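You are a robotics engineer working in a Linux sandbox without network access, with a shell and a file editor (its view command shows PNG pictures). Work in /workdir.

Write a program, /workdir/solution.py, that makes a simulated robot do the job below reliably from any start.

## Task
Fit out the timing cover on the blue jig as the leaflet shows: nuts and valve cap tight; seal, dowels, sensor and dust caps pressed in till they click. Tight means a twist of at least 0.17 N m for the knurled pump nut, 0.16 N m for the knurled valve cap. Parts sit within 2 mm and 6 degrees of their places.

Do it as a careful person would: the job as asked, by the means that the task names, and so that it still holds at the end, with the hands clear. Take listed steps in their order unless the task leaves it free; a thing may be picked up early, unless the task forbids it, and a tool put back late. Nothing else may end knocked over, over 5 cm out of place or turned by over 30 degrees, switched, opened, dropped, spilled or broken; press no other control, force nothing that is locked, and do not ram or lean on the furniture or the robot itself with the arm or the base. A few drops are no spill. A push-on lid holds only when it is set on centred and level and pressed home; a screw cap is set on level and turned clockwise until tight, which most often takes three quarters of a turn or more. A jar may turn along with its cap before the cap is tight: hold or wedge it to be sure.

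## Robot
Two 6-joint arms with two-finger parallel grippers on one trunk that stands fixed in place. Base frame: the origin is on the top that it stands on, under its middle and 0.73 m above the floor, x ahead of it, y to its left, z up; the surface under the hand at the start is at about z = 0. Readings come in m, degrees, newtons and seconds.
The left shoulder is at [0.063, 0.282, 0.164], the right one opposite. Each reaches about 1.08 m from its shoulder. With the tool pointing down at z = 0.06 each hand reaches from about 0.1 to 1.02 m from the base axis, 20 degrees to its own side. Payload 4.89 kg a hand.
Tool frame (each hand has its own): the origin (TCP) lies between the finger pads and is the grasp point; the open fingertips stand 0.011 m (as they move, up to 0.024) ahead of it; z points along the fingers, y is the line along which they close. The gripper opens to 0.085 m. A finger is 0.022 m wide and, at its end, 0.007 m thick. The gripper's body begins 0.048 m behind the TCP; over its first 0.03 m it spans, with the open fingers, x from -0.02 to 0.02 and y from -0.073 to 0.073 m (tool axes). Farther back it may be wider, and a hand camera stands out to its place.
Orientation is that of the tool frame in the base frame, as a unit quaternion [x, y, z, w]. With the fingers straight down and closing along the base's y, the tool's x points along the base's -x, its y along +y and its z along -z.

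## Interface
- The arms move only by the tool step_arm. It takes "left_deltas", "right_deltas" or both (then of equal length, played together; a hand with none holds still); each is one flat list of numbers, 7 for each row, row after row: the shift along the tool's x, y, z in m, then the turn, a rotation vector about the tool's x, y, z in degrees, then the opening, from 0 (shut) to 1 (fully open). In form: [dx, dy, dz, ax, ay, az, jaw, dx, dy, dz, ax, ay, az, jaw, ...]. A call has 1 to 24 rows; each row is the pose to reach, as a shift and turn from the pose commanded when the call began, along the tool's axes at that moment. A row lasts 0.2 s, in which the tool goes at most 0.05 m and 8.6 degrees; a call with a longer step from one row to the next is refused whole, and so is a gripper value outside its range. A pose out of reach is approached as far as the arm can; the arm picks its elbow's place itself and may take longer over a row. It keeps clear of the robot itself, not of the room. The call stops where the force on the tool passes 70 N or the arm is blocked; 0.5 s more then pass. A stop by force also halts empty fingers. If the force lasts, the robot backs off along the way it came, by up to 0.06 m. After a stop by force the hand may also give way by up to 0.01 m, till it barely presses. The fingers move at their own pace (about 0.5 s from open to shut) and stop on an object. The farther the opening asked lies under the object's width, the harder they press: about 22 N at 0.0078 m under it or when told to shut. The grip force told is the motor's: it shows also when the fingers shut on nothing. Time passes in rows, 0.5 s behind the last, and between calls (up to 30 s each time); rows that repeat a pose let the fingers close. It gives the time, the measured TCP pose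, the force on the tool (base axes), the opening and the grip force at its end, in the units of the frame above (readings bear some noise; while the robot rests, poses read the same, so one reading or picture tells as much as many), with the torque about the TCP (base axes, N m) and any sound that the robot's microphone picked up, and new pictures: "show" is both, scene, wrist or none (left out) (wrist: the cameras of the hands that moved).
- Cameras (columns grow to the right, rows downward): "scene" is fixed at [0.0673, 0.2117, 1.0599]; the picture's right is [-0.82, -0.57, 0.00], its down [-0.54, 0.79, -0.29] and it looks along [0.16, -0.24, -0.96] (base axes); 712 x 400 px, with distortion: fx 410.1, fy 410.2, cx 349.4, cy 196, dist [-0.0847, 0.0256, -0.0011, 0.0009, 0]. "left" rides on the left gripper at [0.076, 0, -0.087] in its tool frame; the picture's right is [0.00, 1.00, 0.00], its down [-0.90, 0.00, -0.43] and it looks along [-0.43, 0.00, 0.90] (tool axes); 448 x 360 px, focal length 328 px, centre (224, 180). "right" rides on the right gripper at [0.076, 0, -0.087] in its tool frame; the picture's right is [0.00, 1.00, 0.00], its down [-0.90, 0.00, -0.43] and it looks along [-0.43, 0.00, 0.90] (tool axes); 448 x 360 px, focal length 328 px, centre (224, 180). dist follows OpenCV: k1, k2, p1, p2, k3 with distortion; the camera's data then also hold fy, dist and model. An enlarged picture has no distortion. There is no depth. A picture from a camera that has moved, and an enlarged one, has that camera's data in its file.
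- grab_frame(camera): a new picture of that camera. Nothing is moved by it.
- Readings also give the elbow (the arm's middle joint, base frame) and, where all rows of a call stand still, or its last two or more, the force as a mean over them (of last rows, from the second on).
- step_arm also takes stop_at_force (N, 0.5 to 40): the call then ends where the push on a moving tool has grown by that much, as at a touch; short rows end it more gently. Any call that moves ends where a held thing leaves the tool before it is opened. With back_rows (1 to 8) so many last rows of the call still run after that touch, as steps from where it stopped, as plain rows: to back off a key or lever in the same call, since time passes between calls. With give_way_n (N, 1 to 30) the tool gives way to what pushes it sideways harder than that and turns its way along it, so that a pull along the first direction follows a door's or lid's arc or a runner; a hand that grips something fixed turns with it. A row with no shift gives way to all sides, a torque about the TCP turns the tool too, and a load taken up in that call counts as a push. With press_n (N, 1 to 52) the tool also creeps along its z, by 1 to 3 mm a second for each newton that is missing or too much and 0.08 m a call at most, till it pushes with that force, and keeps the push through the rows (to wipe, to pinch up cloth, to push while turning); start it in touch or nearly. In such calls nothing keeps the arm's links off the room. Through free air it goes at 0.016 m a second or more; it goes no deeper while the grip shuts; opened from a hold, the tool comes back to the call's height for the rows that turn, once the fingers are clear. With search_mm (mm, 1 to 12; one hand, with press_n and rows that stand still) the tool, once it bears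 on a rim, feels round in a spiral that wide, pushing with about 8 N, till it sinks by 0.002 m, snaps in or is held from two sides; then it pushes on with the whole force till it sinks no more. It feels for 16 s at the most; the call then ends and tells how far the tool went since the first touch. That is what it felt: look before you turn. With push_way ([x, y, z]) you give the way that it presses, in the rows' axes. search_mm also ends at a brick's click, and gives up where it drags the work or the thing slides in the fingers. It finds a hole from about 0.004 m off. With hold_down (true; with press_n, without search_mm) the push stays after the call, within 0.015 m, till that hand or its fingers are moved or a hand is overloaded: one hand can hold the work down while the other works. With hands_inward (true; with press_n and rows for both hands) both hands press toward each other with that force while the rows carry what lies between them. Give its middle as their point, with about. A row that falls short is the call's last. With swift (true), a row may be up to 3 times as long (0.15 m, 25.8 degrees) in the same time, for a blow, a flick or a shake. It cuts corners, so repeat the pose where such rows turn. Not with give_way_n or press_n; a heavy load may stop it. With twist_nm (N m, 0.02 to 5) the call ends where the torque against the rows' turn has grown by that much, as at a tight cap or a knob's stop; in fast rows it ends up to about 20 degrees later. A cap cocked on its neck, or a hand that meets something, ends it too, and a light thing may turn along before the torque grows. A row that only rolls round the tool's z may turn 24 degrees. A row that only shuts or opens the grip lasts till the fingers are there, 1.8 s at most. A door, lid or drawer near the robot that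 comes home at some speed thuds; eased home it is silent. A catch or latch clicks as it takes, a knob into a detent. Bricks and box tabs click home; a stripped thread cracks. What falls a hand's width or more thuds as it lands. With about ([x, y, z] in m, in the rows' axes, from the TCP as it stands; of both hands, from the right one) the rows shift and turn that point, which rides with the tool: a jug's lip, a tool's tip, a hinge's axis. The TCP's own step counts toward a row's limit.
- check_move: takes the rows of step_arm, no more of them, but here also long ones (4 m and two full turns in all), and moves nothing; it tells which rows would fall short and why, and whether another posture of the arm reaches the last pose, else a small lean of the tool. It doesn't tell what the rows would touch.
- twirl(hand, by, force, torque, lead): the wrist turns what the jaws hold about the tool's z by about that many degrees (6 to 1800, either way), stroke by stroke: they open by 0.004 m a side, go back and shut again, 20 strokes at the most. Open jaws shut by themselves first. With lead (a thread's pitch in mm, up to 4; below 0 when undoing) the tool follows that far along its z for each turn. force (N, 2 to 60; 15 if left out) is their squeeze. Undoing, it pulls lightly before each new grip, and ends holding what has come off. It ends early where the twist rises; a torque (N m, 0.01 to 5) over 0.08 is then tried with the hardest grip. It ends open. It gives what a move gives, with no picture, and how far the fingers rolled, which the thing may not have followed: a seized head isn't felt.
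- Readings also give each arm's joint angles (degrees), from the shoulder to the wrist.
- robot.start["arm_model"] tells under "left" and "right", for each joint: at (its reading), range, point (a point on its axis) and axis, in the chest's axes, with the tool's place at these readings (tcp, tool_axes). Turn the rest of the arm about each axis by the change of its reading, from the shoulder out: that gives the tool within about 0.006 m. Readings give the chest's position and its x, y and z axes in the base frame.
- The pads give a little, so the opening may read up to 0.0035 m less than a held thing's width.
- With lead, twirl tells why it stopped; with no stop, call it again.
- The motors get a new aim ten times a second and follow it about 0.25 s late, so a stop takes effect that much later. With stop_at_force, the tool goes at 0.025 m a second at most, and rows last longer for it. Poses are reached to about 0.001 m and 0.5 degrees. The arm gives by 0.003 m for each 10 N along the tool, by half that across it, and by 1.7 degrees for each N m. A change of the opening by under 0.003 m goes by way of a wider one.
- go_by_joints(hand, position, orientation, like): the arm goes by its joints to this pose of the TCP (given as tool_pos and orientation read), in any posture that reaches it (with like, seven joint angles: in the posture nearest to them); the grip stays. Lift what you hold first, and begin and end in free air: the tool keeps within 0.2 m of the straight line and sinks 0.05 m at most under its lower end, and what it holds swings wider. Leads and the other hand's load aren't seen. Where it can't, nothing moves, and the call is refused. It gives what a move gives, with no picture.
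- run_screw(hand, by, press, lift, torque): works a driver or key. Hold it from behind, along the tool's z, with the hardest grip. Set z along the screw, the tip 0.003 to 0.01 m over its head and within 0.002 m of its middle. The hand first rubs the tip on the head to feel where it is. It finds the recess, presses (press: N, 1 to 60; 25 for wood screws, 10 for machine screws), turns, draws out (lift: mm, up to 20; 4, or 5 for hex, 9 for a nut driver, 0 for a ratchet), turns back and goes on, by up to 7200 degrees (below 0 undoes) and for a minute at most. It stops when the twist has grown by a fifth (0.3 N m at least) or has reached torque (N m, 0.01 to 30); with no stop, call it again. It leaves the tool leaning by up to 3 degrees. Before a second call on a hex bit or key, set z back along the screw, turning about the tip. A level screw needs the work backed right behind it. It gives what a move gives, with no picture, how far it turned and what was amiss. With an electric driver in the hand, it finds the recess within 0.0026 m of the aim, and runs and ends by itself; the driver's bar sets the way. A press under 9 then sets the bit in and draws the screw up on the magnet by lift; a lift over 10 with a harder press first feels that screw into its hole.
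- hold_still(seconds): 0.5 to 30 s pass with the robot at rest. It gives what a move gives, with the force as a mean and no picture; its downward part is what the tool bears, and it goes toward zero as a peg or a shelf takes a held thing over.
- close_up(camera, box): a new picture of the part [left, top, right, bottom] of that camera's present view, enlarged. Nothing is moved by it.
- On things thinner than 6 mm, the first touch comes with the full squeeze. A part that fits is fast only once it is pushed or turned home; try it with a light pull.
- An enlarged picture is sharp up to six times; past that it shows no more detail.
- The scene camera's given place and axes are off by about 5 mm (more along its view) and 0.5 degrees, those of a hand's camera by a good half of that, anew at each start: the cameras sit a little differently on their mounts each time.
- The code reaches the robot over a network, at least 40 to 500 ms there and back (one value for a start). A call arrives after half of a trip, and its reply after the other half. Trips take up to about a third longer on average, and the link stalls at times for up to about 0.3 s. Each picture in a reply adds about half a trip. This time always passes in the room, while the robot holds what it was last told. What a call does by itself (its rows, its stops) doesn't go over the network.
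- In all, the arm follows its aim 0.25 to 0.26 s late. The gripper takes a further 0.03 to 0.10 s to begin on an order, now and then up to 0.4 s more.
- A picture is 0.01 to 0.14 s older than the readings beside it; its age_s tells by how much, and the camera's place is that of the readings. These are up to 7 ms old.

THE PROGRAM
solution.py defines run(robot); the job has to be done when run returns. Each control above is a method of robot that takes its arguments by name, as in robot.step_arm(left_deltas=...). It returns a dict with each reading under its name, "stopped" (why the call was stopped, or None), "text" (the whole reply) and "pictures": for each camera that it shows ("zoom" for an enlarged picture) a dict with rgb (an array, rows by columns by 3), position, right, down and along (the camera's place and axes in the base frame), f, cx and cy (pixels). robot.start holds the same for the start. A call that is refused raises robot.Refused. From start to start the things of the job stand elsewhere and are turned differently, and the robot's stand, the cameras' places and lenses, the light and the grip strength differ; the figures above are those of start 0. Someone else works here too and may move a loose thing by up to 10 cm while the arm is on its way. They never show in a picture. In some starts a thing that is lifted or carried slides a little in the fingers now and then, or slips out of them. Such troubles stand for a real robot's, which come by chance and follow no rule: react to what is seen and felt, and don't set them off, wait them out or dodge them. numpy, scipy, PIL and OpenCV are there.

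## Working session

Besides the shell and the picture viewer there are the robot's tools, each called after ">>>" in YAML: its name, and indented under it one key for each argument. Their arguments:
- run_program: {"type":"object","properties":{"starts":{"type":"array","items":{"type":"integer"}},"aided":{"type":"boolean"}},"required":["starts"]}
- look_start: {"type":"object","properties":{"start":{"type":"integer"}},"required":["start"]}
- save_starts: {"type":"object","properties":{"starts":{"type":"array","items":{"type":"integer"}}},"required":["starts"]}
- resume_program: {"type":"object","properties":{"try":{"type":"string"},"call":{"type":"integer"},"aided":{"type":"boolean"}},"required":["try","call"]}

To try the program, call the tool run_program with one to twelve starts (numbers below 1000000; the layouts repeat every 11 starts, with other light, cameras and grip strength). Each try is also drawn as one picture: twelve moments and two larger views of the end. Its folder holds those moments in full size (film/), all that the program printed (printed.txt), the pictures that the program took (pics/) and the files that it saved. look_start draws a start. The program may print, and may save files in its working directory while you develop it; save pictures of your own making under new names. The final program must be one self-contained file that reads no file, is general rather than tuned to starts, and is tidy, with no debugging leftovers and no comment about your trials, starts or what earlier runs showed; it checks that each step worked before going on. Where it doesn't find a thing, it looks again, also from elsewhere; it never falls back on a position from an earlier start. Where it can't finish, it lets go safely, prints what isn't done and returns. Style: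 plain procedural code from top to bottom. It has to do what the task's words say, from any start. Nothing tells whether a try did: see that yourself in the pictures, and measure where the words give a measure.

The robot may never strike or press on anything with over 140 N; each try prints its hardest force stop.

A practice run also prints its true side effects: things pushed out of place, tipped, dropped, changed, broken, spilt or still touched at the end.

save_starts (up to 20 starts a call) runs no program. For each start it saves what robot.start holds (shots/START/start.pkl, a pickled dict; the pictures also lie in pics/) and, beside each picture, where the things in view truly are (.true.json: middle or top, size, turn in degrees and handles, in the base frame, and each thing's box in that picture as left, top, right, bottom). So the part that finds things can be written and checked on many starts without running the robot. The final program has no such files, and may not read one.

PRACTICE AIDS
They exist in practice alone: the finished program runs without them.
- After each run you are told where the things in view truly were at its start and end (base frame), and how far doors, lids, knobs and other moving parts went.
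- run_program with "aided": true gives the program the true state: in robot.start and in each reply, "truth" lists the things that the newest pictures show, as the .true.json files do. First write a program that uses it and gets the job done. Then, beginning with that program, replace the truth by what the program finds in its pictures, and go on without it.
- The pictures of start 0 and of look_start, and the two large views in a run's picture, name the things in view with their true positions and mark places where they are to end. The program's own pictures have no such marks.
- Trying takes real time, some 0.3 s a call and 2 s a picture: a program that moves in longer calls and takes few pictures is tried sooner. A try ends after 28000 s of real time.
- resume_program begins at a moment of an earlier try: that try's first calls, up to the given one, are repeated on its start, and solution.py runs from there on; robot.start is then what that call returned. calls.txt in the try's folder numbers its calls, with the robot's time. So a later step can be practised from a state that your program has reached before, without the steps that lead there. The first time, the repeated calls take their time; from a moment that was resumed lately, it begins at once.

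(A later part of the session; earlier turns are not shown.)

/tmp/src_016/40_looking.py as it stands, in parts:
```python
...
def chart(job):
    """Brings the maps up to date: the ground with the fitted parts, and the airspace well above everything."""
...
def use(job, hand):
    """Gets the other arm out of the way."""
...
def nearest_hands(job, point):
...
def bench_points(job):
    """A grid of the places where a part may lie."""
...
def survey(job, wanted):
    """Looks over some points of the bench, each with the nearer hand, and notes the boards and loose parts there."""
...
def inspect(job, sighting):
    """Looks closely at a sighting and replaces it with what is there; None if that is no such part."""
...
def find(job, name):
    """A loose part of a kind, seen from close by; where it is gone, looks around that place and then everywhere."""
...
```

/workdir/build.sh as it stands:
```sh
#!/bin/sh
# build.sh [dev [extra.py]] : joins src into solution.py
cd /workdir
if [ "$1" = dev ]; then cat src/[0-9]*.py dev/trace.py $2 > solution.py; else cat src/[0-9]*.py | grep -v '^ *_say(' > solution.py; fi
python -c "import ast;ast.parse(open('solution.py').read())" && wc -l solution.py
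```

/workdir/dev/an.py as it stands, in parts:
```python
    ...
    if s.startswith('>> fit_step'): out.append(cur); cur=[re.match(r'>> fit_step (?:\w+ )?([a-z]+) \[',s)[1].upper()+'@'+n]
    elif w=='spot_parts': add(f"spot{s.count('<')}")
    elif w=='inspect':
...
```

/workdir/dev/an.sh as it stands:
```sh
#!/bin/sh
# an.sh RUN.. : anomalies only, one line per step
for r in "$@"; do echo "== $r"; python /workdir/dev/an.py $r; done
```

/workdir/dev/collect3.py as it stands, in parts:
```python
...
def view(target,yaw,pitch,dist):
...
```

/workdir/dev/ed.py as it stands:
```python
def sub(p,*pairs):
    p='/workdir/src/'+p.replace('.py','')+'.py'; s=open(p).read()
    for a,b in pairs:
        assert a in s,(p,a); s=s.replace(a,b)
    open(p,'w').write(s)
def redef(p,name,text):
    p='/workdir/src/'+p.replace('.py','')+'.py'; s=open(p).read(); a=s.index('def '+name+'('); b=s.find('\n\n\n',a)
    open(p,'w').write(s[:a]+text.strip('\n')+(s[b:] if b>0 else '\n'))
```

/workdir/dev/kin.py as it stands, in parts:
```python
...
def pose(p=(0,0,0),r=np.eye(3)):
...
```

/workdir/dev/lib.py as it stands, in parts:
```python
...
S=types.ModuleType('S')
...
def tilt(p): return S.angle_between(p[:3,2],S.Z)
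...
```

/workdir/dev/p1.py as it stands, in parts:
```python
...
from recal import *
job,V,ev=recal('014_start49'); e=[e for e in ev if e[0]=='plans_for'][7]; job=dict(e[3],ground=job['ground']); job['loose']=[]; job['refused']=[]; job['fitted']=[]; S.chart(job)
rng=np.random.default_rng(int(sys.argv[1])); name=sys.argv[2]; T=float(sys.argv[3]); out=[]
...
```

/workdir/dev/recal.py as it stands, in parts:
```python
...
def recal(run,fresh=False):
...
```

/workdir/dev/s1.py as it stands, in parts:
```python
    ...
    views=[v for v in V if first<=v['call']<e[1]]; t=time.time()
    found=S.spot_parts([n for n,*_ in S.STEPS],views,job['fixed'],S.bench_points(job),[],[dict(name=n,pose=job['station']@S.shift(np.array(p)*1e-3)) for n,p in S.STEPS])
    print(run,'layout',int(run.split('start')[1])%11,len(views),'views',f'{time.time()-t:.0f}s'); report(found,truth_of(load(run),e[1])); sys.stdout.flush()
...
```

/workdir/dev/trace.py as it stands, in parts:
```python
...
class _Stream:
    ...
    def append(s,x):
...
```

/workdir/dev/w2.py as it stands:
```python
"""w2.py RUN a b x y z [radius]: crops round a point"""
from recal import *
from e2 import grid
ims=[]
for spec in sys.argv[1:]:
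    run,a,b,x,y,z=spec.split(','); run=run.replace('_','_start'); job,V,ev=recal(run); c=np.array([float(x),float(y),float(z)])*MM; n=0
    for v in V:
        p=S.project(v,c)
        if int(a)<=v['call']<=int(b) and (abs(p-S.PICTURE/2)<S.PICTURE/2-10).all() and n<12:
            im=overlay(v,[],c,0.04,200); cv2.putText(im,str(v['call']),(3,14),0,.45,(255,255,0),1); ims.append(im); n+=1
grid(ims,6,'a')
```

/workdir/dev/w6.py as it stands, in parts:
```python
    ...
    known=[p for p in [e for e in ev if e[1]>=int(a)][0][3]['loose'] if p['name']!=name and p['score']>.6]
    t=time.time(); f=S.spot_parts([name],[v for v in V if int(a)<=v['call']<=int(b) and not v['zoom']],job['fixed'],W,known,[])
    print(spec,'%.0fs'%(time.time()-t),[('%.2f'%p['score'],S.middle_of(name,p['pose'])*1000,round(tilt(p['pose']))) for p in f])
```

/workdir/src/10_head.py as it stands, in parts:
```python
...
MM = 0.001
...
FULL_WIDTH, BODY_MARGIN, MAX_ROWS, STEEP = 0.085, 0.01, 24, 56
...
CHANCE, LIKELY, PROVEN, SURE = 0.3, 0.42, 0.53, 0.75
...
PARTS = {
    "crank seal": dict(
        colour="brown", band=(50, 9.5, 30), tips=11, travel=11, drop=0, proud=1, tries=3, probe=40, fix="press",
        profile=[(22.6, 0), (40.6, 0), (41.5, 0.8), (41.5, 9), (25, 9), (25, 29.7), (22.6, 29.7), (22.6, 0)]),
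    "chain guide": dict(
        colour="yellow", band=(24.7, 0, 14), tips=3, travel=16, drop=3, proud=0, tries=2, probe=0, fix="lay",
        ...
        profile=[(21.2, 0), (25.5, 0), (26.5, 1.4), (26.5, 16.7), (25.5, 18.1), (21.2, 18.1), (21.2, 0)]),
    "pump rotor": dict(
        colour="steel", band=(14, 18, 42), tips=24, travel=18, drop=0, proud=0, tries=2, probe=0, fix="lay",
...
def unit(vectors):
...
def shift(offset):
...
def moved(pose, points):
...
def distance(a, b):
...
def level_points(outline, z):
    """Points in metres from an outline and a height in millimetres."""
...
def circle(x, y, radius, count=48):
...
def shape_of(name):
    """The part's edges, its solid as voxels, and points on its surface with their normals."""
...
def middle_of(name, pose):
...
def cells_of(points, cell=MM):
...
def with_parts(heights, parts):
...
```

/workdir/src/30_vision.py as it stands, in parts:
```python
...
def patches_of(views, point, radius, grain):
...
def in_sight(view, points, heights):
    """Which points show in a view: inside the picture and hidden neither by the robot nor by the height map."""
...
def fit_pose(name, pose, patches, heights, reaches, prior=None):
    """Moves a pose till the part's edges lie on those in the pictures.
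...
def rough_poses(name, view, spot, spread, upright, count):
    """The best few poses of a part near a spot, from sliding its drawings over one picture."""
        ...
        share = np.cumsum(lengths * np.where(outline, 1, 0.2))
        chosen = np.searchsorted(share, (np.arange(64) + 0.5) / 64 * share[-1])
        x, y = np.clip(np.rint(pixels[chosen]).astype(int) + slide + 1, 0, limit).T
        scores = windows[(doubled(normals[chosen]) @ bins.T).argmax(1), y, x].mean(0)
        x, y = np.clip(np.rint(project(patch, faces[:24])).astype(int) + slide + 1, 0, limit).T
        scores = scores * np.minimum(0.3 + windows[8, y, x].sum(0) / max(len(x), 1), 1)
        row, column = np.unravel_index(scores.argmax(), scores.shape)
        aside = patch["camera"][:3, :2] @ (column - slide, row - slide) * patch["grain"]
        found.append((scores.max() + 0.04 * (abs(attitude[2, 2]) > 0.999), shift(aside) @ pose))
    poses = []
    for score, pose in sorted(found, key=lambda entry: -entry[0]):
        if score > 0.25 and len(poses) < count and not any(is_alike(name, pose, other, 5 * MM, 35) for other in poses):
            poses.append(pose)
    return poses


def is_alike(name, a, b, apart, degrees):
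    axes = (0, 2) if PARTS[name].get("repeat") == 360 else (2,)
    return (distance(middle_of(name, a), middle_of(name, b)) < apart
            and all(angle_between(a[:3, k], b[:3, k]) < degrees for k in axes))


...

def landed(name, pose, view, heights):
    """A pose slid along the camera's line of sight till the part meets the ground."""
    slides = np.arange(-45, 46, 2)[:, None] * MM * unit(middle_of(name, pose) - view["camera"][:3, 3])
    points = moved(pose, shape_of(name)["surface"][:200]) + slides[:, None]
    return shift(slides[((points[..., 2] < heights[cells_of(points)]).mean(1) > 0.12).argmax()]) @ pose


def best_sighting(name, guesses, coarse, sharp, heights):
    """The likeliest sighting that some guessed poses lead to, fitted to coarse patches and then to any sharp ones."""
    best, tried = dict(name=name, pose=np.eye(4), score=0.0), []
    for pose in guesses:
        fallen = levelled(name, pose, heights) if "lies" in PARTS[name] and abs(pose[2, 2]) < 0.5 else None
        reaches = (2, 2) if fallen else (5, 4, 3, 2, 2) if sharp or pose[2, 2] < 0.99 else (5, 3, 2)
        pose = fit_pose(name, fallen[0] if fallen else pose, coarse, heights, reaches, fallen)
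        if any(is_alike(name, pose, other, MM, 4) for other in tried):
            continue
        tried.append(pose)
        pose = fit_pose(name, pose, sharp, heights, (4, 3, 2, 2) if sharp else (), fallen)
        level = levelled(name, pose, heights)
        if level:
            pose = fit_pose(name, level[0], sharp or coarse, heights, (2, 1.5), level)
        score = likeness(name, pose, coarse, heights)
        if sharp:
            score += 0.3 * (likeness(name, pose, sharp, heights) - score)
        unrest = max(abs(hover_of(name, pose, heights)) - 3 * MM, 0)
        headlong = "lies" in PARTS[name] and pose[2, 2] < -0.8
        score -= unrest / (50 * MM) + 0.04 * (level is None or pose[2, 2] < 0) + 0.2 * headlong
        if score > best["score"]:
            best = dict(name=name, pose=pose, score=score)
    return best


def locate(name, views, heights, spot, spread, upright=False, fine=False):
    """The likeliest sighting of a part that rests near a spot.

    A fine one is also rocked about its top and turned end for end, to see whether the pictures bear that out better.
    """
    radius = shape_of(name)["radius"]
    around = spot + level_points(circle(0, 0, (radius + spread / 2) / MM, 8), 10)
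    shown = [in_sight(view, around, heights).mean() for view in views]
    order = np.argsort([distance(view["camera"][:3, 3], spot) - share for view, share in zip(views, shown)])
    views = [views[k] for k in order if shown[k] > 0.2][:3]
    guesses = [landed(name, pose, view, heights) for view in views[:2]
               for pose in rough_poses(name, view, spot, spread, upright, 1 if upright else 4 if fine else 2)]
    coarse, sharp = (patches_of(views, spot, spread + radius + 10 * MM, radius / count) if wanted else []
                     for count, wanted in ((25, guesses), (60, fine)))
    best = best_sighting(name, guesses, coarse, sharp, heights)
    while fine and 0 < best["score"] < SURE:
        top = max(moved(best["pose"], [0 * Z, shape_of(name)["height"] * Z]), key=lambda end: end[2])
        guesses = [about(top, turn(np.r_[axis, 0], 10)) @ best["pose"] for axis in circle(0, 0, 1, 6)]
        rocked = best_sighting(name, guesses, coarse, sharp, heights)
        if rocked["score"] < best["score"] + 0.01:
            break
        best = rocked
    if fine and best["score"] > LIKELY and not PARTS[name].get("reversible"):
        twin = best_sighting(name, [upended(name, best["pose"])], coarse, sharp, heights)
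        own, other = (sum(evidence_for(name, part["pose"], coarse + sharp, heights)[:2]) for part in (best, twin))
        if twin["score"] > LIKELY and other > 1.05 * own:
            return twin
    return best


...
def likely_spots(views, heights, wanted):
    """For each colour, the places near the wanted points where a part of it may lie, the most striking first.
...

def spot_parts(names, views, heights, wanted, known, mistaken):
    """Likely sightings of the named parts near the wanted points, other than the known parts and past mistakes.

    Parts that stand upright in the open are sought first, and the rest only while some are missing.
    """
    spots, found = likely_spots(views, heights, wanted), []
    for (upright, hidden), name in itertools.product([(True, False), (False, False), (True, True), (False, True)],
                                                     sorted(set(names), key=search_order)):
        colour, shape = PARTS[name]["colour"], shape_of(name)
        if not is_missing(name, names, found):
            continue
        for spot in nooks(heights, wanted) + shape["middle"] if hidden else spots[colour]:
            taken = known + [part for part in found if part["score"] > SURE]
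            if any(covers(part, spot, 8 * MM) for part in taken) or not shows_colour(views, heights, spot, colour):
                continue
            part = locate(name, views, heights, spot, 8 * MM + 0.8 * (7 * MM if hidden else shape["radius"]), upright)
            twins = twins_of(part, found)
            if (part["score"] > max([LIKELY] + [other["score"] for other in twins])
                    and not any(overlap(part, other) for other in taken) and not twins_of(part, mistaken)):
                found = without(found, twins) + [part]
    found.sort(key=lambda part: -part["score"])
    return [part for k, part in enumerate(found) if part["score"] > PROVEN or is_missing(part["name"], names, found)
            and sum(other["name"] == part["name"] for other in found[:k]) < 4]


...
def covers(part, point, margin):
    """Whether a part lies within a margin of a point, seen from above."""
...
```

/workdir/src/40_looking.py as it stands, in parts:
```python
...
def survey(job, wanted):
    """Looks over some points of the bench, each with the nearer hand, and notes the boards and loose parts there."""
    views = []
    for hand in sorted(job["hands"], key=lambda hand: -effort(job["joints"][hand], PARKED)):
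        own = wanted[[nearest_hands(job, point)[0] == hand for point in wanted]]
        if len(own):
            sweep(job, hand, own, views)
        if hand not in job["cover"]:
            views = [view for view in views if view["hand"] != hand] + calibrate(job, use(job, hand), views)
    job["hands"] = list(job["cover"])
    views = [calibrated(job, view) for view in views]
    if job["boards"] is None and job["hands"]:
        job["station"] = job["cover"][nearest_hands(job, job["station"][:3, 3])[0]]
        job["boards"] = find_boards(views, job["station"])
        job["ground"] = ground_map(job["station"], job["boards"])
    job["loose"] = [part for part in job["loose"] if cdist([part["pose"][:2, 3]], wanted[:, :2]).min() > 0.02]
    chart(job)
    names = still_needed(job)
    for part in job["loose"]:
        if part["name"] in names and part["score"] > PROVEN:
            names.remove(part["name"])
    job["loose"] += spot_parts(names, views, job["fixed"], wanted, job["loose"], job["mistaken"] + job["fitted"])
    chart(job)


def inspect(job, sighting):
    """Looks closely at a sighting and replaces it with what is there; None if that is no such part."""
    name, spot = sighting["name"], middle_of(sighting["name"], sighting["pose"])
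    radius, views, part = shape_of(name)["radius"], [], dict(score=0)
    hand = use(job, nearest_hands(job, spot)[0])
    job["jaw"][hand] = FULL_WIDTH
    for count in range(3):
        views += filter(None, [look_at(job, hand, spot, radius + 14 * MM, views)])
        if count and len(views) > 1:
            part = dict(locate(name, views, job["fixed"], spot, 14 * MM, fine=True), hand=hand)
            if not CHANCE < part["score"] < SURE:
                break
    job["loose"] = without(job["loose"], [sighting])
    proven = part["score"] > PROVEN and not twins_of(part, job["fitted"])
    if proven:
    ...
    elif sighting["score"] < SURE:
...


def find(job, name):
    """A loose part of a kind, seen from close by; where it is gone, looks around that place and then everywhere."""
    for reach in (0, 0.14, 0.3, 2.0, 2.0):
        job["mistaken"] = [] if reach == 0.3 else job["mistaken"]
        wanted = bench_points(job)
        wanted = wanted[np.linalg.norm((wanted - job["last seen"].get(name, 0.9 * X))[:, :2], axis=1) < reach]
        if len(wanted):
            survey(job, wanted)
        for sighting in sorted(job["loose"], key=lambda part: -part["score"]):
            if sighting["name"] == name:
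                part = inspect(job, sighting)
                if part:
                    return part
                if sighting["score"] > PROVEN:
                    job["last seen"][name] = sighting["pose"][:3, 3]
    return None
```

```bash
cd /workdir/dev && cat > /tmp/a.py <<'E'
import sys; sys.path.insert(0,'/workdir/dev')
from recal import *
np.set_printoptions(precision=1,suppress=True,linewidth=200)
name='pump rotor'; R=S.shape_of(name)['radius']
for run,spot in (('014_start49',(344,-528,12)),('012_start38',(338,-530,12)),('007_start27',(340,-528,12))):
  job,V,ev=recal(run); c=np.array([330.5,-530.4,28.5])*MM; H=job['ground']; spot=np.array(spot)*MM; spread=.008+.8*R
  e=[e for e in ev if e[0]=='spot_parts'][0]; views=[v for v in V if 6<=v['call']<e[1]]
  around = spot + S.level_points(S.circle(0, 0, (R + spread / 2) / MM, 8), 10)
  shown = [S.in_sight(view, around, H).mean() for view in views]
  order = np.argsort([S.distance(view["camera"][:3, 3], spot) - share for view, share in zip(views, shown)])
  views = [views[k] for k in order if shown[k] > 0.2]; print(run,len(views)); views=views[:3]
  co=S.patches_of(views,spot,spread+R+.01,R/25)
  for v in views:
    out=[]
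    for q in S.rough_poses(name,v,spot,spread,False,6):
      q=S.landed(name,q,v,H); p=S.best_sighting(name,[q],co,[],H); f=S.fit_pose(name,q,co,H,(5,4,3,2,2))
      if tilt(q)<50: out.append(f"T{tilt(q):.0f} {(S.middle_of(name,q)-c)*1000} > {p['score']:.2f} T{tilt(f):.0f} d{S.distance(S.middle_of(name,f),c)*1000:.0f}")
      else: out.append(f"T{tilt(q):.0f}")
    print('  ',' | '.join(out))
E
python /tmp/a.py; ./an.sh 012_start38 | cut -c1-200
```

```text
014_start49 6
   T180 | T70 | T0 [-3.6 10.3 -8. ] > 0.00 T5 d8 | T52 | T150 | T118
   T0 [ 7.4  5.9 -7.6] > 0.00 T7 d17 | T150 | T52 | T17 [-1.5  7.3 -6.8] > 0.19 T18 d9 | T70 | T118
   T180 | T90 | T150 | T165 | T110 | T33 [-3.2  6.4 -5.4] > 0.00 T31 d16
012_start38 8
   T90 | T180 | T33 [ 1.4  0.7 -7.9] > 0.67 T27 d0 | T0 [-0.8 -3.8 -8.3] > 0.00 T12 d26 | T118 | T90
   T150 | T180 | T0 [ 4.3  5.8 -7.2] > 0.01 T7 d14 | T52 | T110 | T150
   T17 [-0.4  2.5 -6.8] > 0.61 T26 d1 | T165 | T180 | T150 | T150 | T165
007_start27 10
   T17 [ 1.   0.3 -8.2] > 0.49 T27 d0 | T180 | T180 | T0 [-1.3 -4.2 -8.6] > 0.24 T1 d9 | T110 | T70
   T110 | T118 | T33 [-5.7 -6.  -8.7] > 0.51 T28 d0 | T70 | T70 | T70
   T17 [-1.5  1.2 -6.9] > 0.49 T26 d0 | T150 | T90 | T90 | T90 | T165
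== 012_start38
survey spot15 | LINER@162 .*3 | ROTOR@198 i0.58T27 pick_upFAIL@213 inspNone spot4 . | FLANGE@258 i0.76T17 planR-45c43 .*3 S . S set_inFAIL@286 installFAIL@287 put spot1 i0.67T15 . | CAP@727 . top1.0 |
```

```bash
cd /workdir/dev && cp ../src/30_vision.py /tmp/v_before.py && python - <<'E'
from ed import *
redef('30_vision','landed','''def landed(name, pose, view, heights):
    """A pose slid along the camera's line of sight till the part meets the ground, rather than merely grazes it."""
    slides = np.arange(-55, 46, 2)[:, None] * MM * unit(middle_of(name, pose) - view["camera"][:3, 3])
    points = moved(pose, shape_of(name)["surface"][:200]) + slides[:, None]
    sunk = (points[..., 2] < heights[cells_of(points)]).mean(1)
    before = (sunk[5:] > 0.12).argmax()
    return shift(slides[before + (sunk[before:] > sunk[before] + 0.02).argmax()]) @ pose
''')
sub('30_vision',('''        found.append((scores.max() + 0.04 * (abs(attitude[2, 2]) > 0.999), shift(aside) @ pose))''',
'''        score = scores.max() + 0.04 * (abs(attitude[2, 2]) > 0.999) - 0.12 * is_headlong(name, attitude)
        found.append((score, shift(aside) @ pose))'''),
('''        headlong = "lies" in PARTS[name] and pose[2, 2] < -0.8
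''',''),('0.2 * headlong','0.2 * is_headlong(name, pose)'),
('''def is_alike(''','''def is_headlong(name, pose):
    """Whether a part that would fall over from there stands on its head."""
    return "lies" in PARTS[name] and pose[2, 2] < -0.8


def is_alike('''))
E
python /tmp/a.py
```

```text
014_start49 6
   T70 | T0 [-1.6 10.2 -4.5] > 0.00 T4 d8 | T52 | T118 | T0 [-8.4  7.1 -8.3] > 0.00 T2 d12 | T110
   T0 [ 7.4  5.9 -7.6] > 0.00 T7 d17 | T52 | T17 [ 1.7  7.5 -4.3] > 0.18 T19 d9 | T70 | T118 | T90
   T90 | T110 | T33 [-2.9  7.  -3.5] > 0.00 T32 d16 | T0 [-2.3 -6.7 -8. ] > 0.22 T8 d12 | T52 | T70
012_start38 8
   T90 | T33 [ 0.5  0.9 -1.9] > 0.67 T27 d0 | T0 [-0.8 -3.8 -8.3] > 0.00 T12 d26 | T118 | T90 | T118
   T0 [ 4.3  5.8 -7.2] > 0.01 T7 d14 | T52 | T110 | T0 [16.   4.5 -7.3] > 0.00 T9 d19 | T70 | T118
   T17 [ 0.3  1.  -1. ] > 0.61 T26 d1 | T118 | T118 | T0 [ 0.1  8.  -3. ] > 0.07 T10 d9 | T165 | T118
007_start27 10
   T17 [ 0.3  0.4 -4.3] > 0.49 T27 d0 | T0 [-1.3 -4.2 -8.6] > 0.24 T1 d9 | T110 | T70 | T118 | T17 [ 7.   4.9 -3.6] > 0.05 T21 d11
   T110 | T118 | T33 [-2.9 -2.9 -4.4] > 0.51 T28 d0 | T70 | T70 | T70
   T17 [-0.6  1.9 -1. ] > 0.49 T26 d0 | T90 | T90 | T90 | T118 | T70
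```

```bash
cd /workdir/dev && python - <<'E'
from ed import *
sub('30_vision',('for view in views[:2]\n','for view in views[:2 if upright else 3]\n'))
E
cat > w8.py <<'E'
"""close looks at grey parts from a vague spot"""
from recal import *
rng=np.random.default_rng(0)
for run in sys.argv[2:]:
    run=run.replace('_','_start'); job,V,ev=recal(run); out=[]
    for e in ev:
        if e[0]=='inspect' and e[5] and any(w in e[5]['name'] for w in sys.argv[1].split(',')) and (tilt(e[5]['pose'])>5 or os.environ.get('ALL')):
            name=e[5]['name']; views=[v for v in V if e[1]<=v['call']<e[2] and v['zoom']]; o=e[5]; c=S.middle_of(name,o['pose']); R=S.shape_of(name)['radius']
            H=S.with_parts(job['ground'],e[3]['fitted']); s=f"{name.split()[-1]} {o['score']:.2f}T{tilt(o['pose']):.0f}:"
            for a in rng.uniform(0,6.3)+np.arange(3)*2.1:
                spot=c+(.45*R*np.cos(a),.45*R*np.sin(a),-.012)
                p=S.locate(name,views,H,spot,.008+.8*R,fine=True); s+=f" {p['score']:.2f}"+('' if S.is_alike(name,p['pose'],o['pose'],.002,6) else f"!T{tilt(p['pose']):.0f}")
            out.append(s)
    print(run,' | '.join(out),flush=True)
E
W=rotor,liner,piston,flange,sensor,'valve cap'; python w8.py "$W" 014_49 012_38 014_46 014_54 > /tmp/o1 2>&1 & python w8.py "$W" 016_112 016_116 014_47 2>&1 | cut -c1-700; wait; cat /tmp/o1
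```

```text
016_start112 piston 0.90T100: 0.90 0.90 0.90 | liner 0.67T32: 0.69 0.68 0.68 | liner 0.66T28: 0.66 0.66 0.66 | sensor 0.65T95: 0.65 0.66 0.66
016_start116 piston 0.77T100: 0.77 0.77 0.77 | piston 0.79T100: 0.78 0.77 0.78 | piston 0.84T100: 0.85 0.85 0.84 | liner 0.66T26: 0.67 0.67 0.66 | liner 0.61T6: 0.60 0.61 0.60 | rotor 0.70T143: 0.51 0.50 0.51 | rotor 0.68T143: 0.73 0.73 0.72 | rotor 0.67T143: 0.73 0.73 0.25!T65 | rotor 0.69T143: 0.70 0.69 0.69 | rotor 0.68T143: 0.74 0.74 0.74 | rotor 0.62T143: 0.50 0.49 0.70 | rotor 0.62T143: 0.50 0.50 0.51 | rotor 0.61T143: 0.29!T96 0.50 0.49 | rotor 0.61T143: 0.48 0.49 0.49 | rotor 0.61T143: 0.49 0.48 0.48 | rotor 0.62T143: 0.49 0.48 0.49 | rotor 0.61T143: 0.69 0.68 0.68 | rotor 0.61T143: 0.48 0.48 0.49 | flange 0.67T30: 0.67 0.69 0.69 | sensor 0.73T97: 0.72 0.73 0.73
014_start47 cap 0.75T86: 0.75 0.76 0.74 | cap 0.92T86: 0.92 0.92 0.92
014_start49 rotor 0.60T27: 0.62 0.63 0.63 | flange 0.64T17: 0.64 0.65 0.64
012_start38 rotor 0.58T27: 0.66 0.65 0.66 | flange 0.76T17: 0.76 0.76 0.76 | flange 0.67T15: 0.69 0.70 0.69
014_start46 liner 0.67T32: 0.67 0.68 0.67
014_start54 cap 0.83T31: 0.83 0.84 0.83
```

```bash
cd /workdir/dev && python - <<'E'
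from ed import *
sub('30_vision',('pose[2, 2] < -0.8\n','pose[2, 2] < -0.85\n'))
E
sed -i 's/and n<12:/and n<int(os.environ.get("N",12)):/' w2.py; N=3 python w2.py 014_49,6,115,302,200,25 014_49,6,115,238,200,25 014_49,6,115,238,150,25 014_49,6,115,302,250,25 014_49,6,115,204,-60,25  014_49,6,115,286,-114,30
```

```text
(no output)
```

View /workdir/pics/a.png

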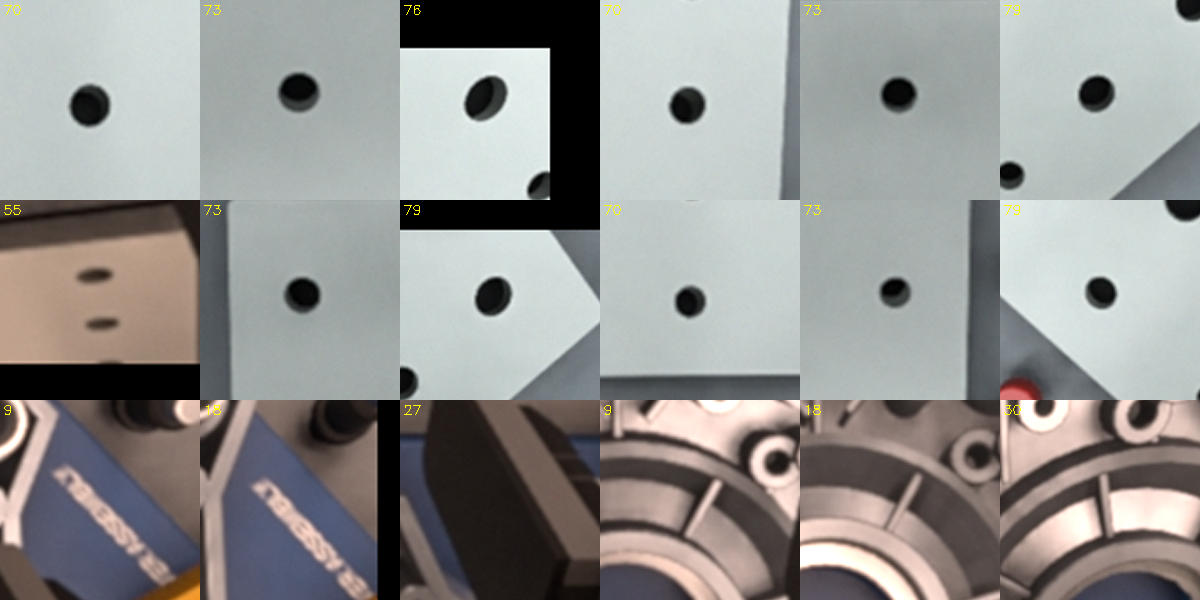

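```bash
cd /workdir/dev && python - <<'E'
from ed import *
sub('30_vision',('def spot_parts(names, views, heights, wanted, known, mistaken):','def spot_parts(names, views, heights, wanted, spots, known, mistaken):'),
('''    spots, found = likely_spots(views, heights, wanted), []
''','''    found = []
'''),('Parts that stand upright in the open are sought first','Parts that stand upright at the likely spots are sought first'))
sub('40_looking',('''    """Looks over some points of the bench, each with the nearer hand, and notes the boards and loose parts there."""
''','''    """Looks over some points of the bench, each with the nearer hand, and notes the boards and loose parts there.

    Gives the likely spots for each colour.
    """
'''),
('''    job["loose"] += spot_parts(names, views, job["fixed"], wanted, job["loose"], job["mistaken"] + job["fitted"])
    chart(job)
''','''    spots = likely_spots(views, job["fixed"], wanted)
    job["loose"] += spot_parts(names, views, job["fixed"], wanted, spots, job["loose"], job["mistaken"] + job["fitted"])
    chart(job)
    return spots


def hunches(job, name, spots):
    """Vague sightings of a part at the first few of some spots that nothing known accounts for."""
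    known = [part for part in job["loose"] + job["fitted"] if part["score"] > PROVEN]
    known += [part for part in job["mistaken"] if part["name"] == name]
    return [dict(name=name, pose=shift(spot - 8 * MM * Z), score=CHANCE)
            for spot in spots if not any(covers(part, spot, 12 * MM) for part in known)][:5]
'''),
('''    hand = use(job, nearest_hands(job, spot)[0])
    job["jaw"][hand] = FULL_WIDTH
''','''    spread = 14 * MM + 0.6 * radius * (sighting["score"] <= CHANCE)
    hand = use(job, nearest_hands(job, spot)[0])
    job["jaw"][hand] = FULL_WIDTH
'''),('spot, radius + 14 * MM, views)','spot, radius + spread, views)'),('spot, 14 * MM, fine=True)','spot, spread, fine=True)'))
redef('40_looking','find','''def find(job, name):
    """A loose part of a kind, seen from close by; where it is gone, looks around that place and then everywhere."""
    for reach in (0, 0.14, 0.3, 2.0, 2.0):
        job["mistaken"] = [] if reach == 0.3 else job["mistaken"]
        wanted = bench_points(job)
        wanted = wanted[np.linalg.norm((wanted - job["last seen"].get(name, X))[:, :2], axis=1) < reach]
        spots = survey(job, wanted)[PARTS[name]["colour"]] if len(wanted) else []
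        sightings = [part for part in job["loose"] if part["name"] == name] + hunches(job, name, spots)
        for sighting in sorted(sightings, key=lambda part: -part["score"]):
            part = inspect(job, sighting)
            if part:
                return part
            if sighting["score"] > PROVEN:
                job["last seen"][name] = sighting["pose"][:3, 3]
    return None
''')
E
sed -i "s/S.bench_points(job),\[\],/S.bench_points(job),S.likely_spots(views,job['fixed'],S.bench_points(job)),[],/" s1.py
python - <<'E'
s=open('w6.py').read().replace("t=time.time(); f=S.spot_parts([name],[v for v in V if int(a)<=v['call']<=int(b) and not v['zoom']],job['fixed'],W,known,[])","t=time.time(); vs=[v for v in V if int(a)<=v['call']<=int(b) and not v['zoom']]; f=S.spot_parts([name],vs,job['fixed'],W,S.likely_spots(vs,job['fixed'],W),known,[])"); open('w6.py','w').write(s)
E
ls ../runs | grep -E "^01[234]" | tr '\n' ' '
timeout 570 python s1.py 014_start44 014_start45 014_start46 014_start47 014_start48 012_start38 007_start27 013_start35 013_start36 > /tmp/o1 2>&1 & timeout 570 python s1.py 014_start50 014_start51 014_start53 014_start54 013_start52 014_start58 013_start37 013_start40 013_start42 013_start43 2>&1; wait; cat /tmp/o1
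```

```text
012_start33 012_start38 012_start41 013_start34 013_start35 013_start36 013_start37 013_start39 013_start40 013_start42 013_start43 013_start52 014_start44 014_start45 014_start46 014_start47 014_start48 014_start49 014_start50 014_start51 014_start53 014_start54 014_start58 014_start63 014_start50 layout 6 34 views 43s
    ok 15 scores [0.71 0.73 0.74 0.76 0.81]
014_start51 layout 7 33 views 31s
    ok 15 scores [0.6  0.63 0.68 0.71 0.78]
014_start53 layout 9 33 views 30s
    ok 15 scores [0.61 0.77 0.77 0.78 0.8 ]
014_start54 layout 10 33 views 28s
    ok  valve cap     0.68 [ 171. -176.   16.] T18 | knurled valve cap d5 T31
    ok 15 scores [0.57 0.61 0.63 0.68 0.75]
013_start52 layout 8 32 views 32s
    ok 15 scores [0.63 0.65 0.65 0.7  0.71]
014_start58 layout 3 33 views 58s
    ok  pump nut      0.43 [ 412. -321.   19.] T72 | knurled pump nut d7 T90
    ok 15 scores [0.43 0.7  0.74 0.78 0.8 ]
013_start37 layout 4 33 views 32s
    ok  valve cap     0.99 [ 339. -566.   13.] T0 | knurled valve cap d1 T180
    ok 15 scores [0.63 0.66 0.71 0.72 0.73]
013_start40 layout 7 34 views 34s
    ok  valve cap     0.59 [ 176. -265.   16.] T12 | knurled valve cap d2 T24
    ok 15 scores [0.59 0.69 0.71 0.74 0.78]
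013_start42 layout 9 31 views 28s
    ok 15 scores [0.59 0.75 0.75 0.77 0.79]
013_start43 layout 10 34 views 98s
    ok  valve cap     0.66 [ 172. -177.   18.] T15 | knurled valve cap d2 T31
    ok 15 scores [0.54 0.54 0.66 0.75 0.76]
014_start44 layout 0 35 views 31s
    ok 15 scores [0.57 0.69 0.74 0.77 0.78]
014_start45 layout 1 28 views 41s
    BAD valve cap     0.53 [466. 286.  22.] T7 | pump liner d4 T19
    ok 15 scores [0.72 0.72 0.73 0.78 0.79]
014_start46 layout 2 36 views 41s
    BAD pump liner    0.56 [204. -48.  33.] T68 | valve piston d59 T0
    ok 15 scores [0.67 0.68 0.78 0.8  0.8 ]
014_start47 layout 3 35 views 59s
    ok 15 scores [0.53 0.7  0.73 0.75 0.76]
014_start48 layout 4 35 views 42s
    ok  valve cap     0.98 [ 339. -566.   13.] T0 | knurled valve cap d1 T180
    ok 15 scores [0.58 0.63 0.7  0.7  0.74]
012_start38 layout 5 33 views 66s
    ok 15 scores [0.66 0.67 0.76 0.79 0.87]
```

```bash
cd /workdir && pkill -f s1.py; ./build.sh && python dev/lint.py && python -c "import ast;ast.parse(open('solution.py').read())" && grep -c "_say" solution.py; cat dev/fake.py | head -40; cp solution.py /tmp/solution_017.py
```

```text
2092 solution.py
undefined set()
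unused {'run'}
shadow in edges_of {'run'}
shadow in joints_for {'run'}
long []
0
"""A kinematic stand-in for the robot: pictures are warped from a recorded mosaic. Catches coding errors only."""
from t1 import *
from scipy.spatial.transform import Rotation
class Fake:
    class Refused(Exception): pass
    def __init__(s,run):
        job,V=prep(run,False); V=[v for v in V if not v['zoom'] and v['camera'][2,3]>.35]
        P=S.map_points(job['ground'].clip(0,.05),MM); best=np.zeros(P.shape[:2]); s.tex=np.full(P.shape,100,np.float32)
        for v in V:
            px=S.project(v,P); w=S.sample(v['open'],px)/np.linalg.norm(P-v['camera'][:3,3],axis=2); m=w>best; best[m]=w[m]; s.tex[m]=S.sample(v['rgb'],px)[m]
        s.start=load(run)[0][2]; j=blank_job(); S.noted(j,s.start); s.tool=j['felt']; s.w=j['width']; s.t=0; s.n=0
    def reply(s):
        r=dict(stopped=None,text='t: 0',t=s.t)
        for h in S.HANDS:
            T=s.tool[h]; r.update({h+'_tool_pos':T[:3,3],h+'_orientation':Rotation.from_matrix(T[:3,:3]).as_quat(),h+'_joint angles':np.insert(np.degrees(S.joints_for(h,T)),2,0),h+'_gripper_width':s.w[h],h+'_contact_force':[0,0,0],h+'_torque':[0,0,0]})
        return r
    def step_arm(s,swift=False,**k):
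        for h in S.HANDS:
            if h+'_deltas' in k:
                R=np.reshape(k[h+'_deltas'],(-1,7)); d=np.diff(np.vstack([np.zeros(7),R]),axis=0); m=3 if swift else 1
                assert len(R)<=24 and np.linalg.norm(d[:,:3],axis=1).max()<=.05*m and np.linalg.norm(d[:,3:6],axis=1).max()<=8.6*m,d
                s.tool[h]=s.tool[h]@S.shift(R[-1,:3])@S.spin(np.radians(R[-1,3:6])); s.w[h]=R[-1,6]*.085; s.t+=.2*len(R)+.5
        return s.reply()
    def check_move(s,**k): return dict(text='ok')
    def pic(s,h,f,c):
        C=s.tool[h]@S.MOUNT; u=np.dstack(np.meshgrid(np.arange(448),np.arange(360)))+.5
        ray=np.dstack([(u-c)/f,np.ones((360,448))])@C[:3,:3].T; P=C[:3,3]+ray*((.041-C[2,3])/np.minimum(ray[...,2:],-.01)); s.n+=1
        return dict(rgb=np.uint8(S.sample(s.tex,((P[...,:2]-S.MAP_CORNER)/MM)[...,::-1])),f=f,cx=c[0],cy=c[1],right=C[:3,0],down=C[:3,1],along=C[:3,2],position=C[:3,3])
    def grab_frame(s,camera): return dict(pictures={camera:s.pic(camera,S.FOCAL,S.PICTURE/2)},text='')
    def close_up(s,camera,box):
        k=448/(box[2]-box[0]); return dict(pictures={'zoom':s.pic(camera,S.FOCAL*k,(S.PICTURE/2-box[:2])*k)},text='')
if __name__=='__main__':
    import os; r=Fake(sys.argv[1]); os.makedirs('/tmp/fake',exist_ok=True); os.chdir('/tmp/fake')
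    G={}; exec(compile(open('/workdir/solution.py').read(),'/workdir/solution.py','exec'),G); t=time.time(); G['run'](r); print('sim',r.t,'pics',r.n,'cpu',time.time()-t)
```

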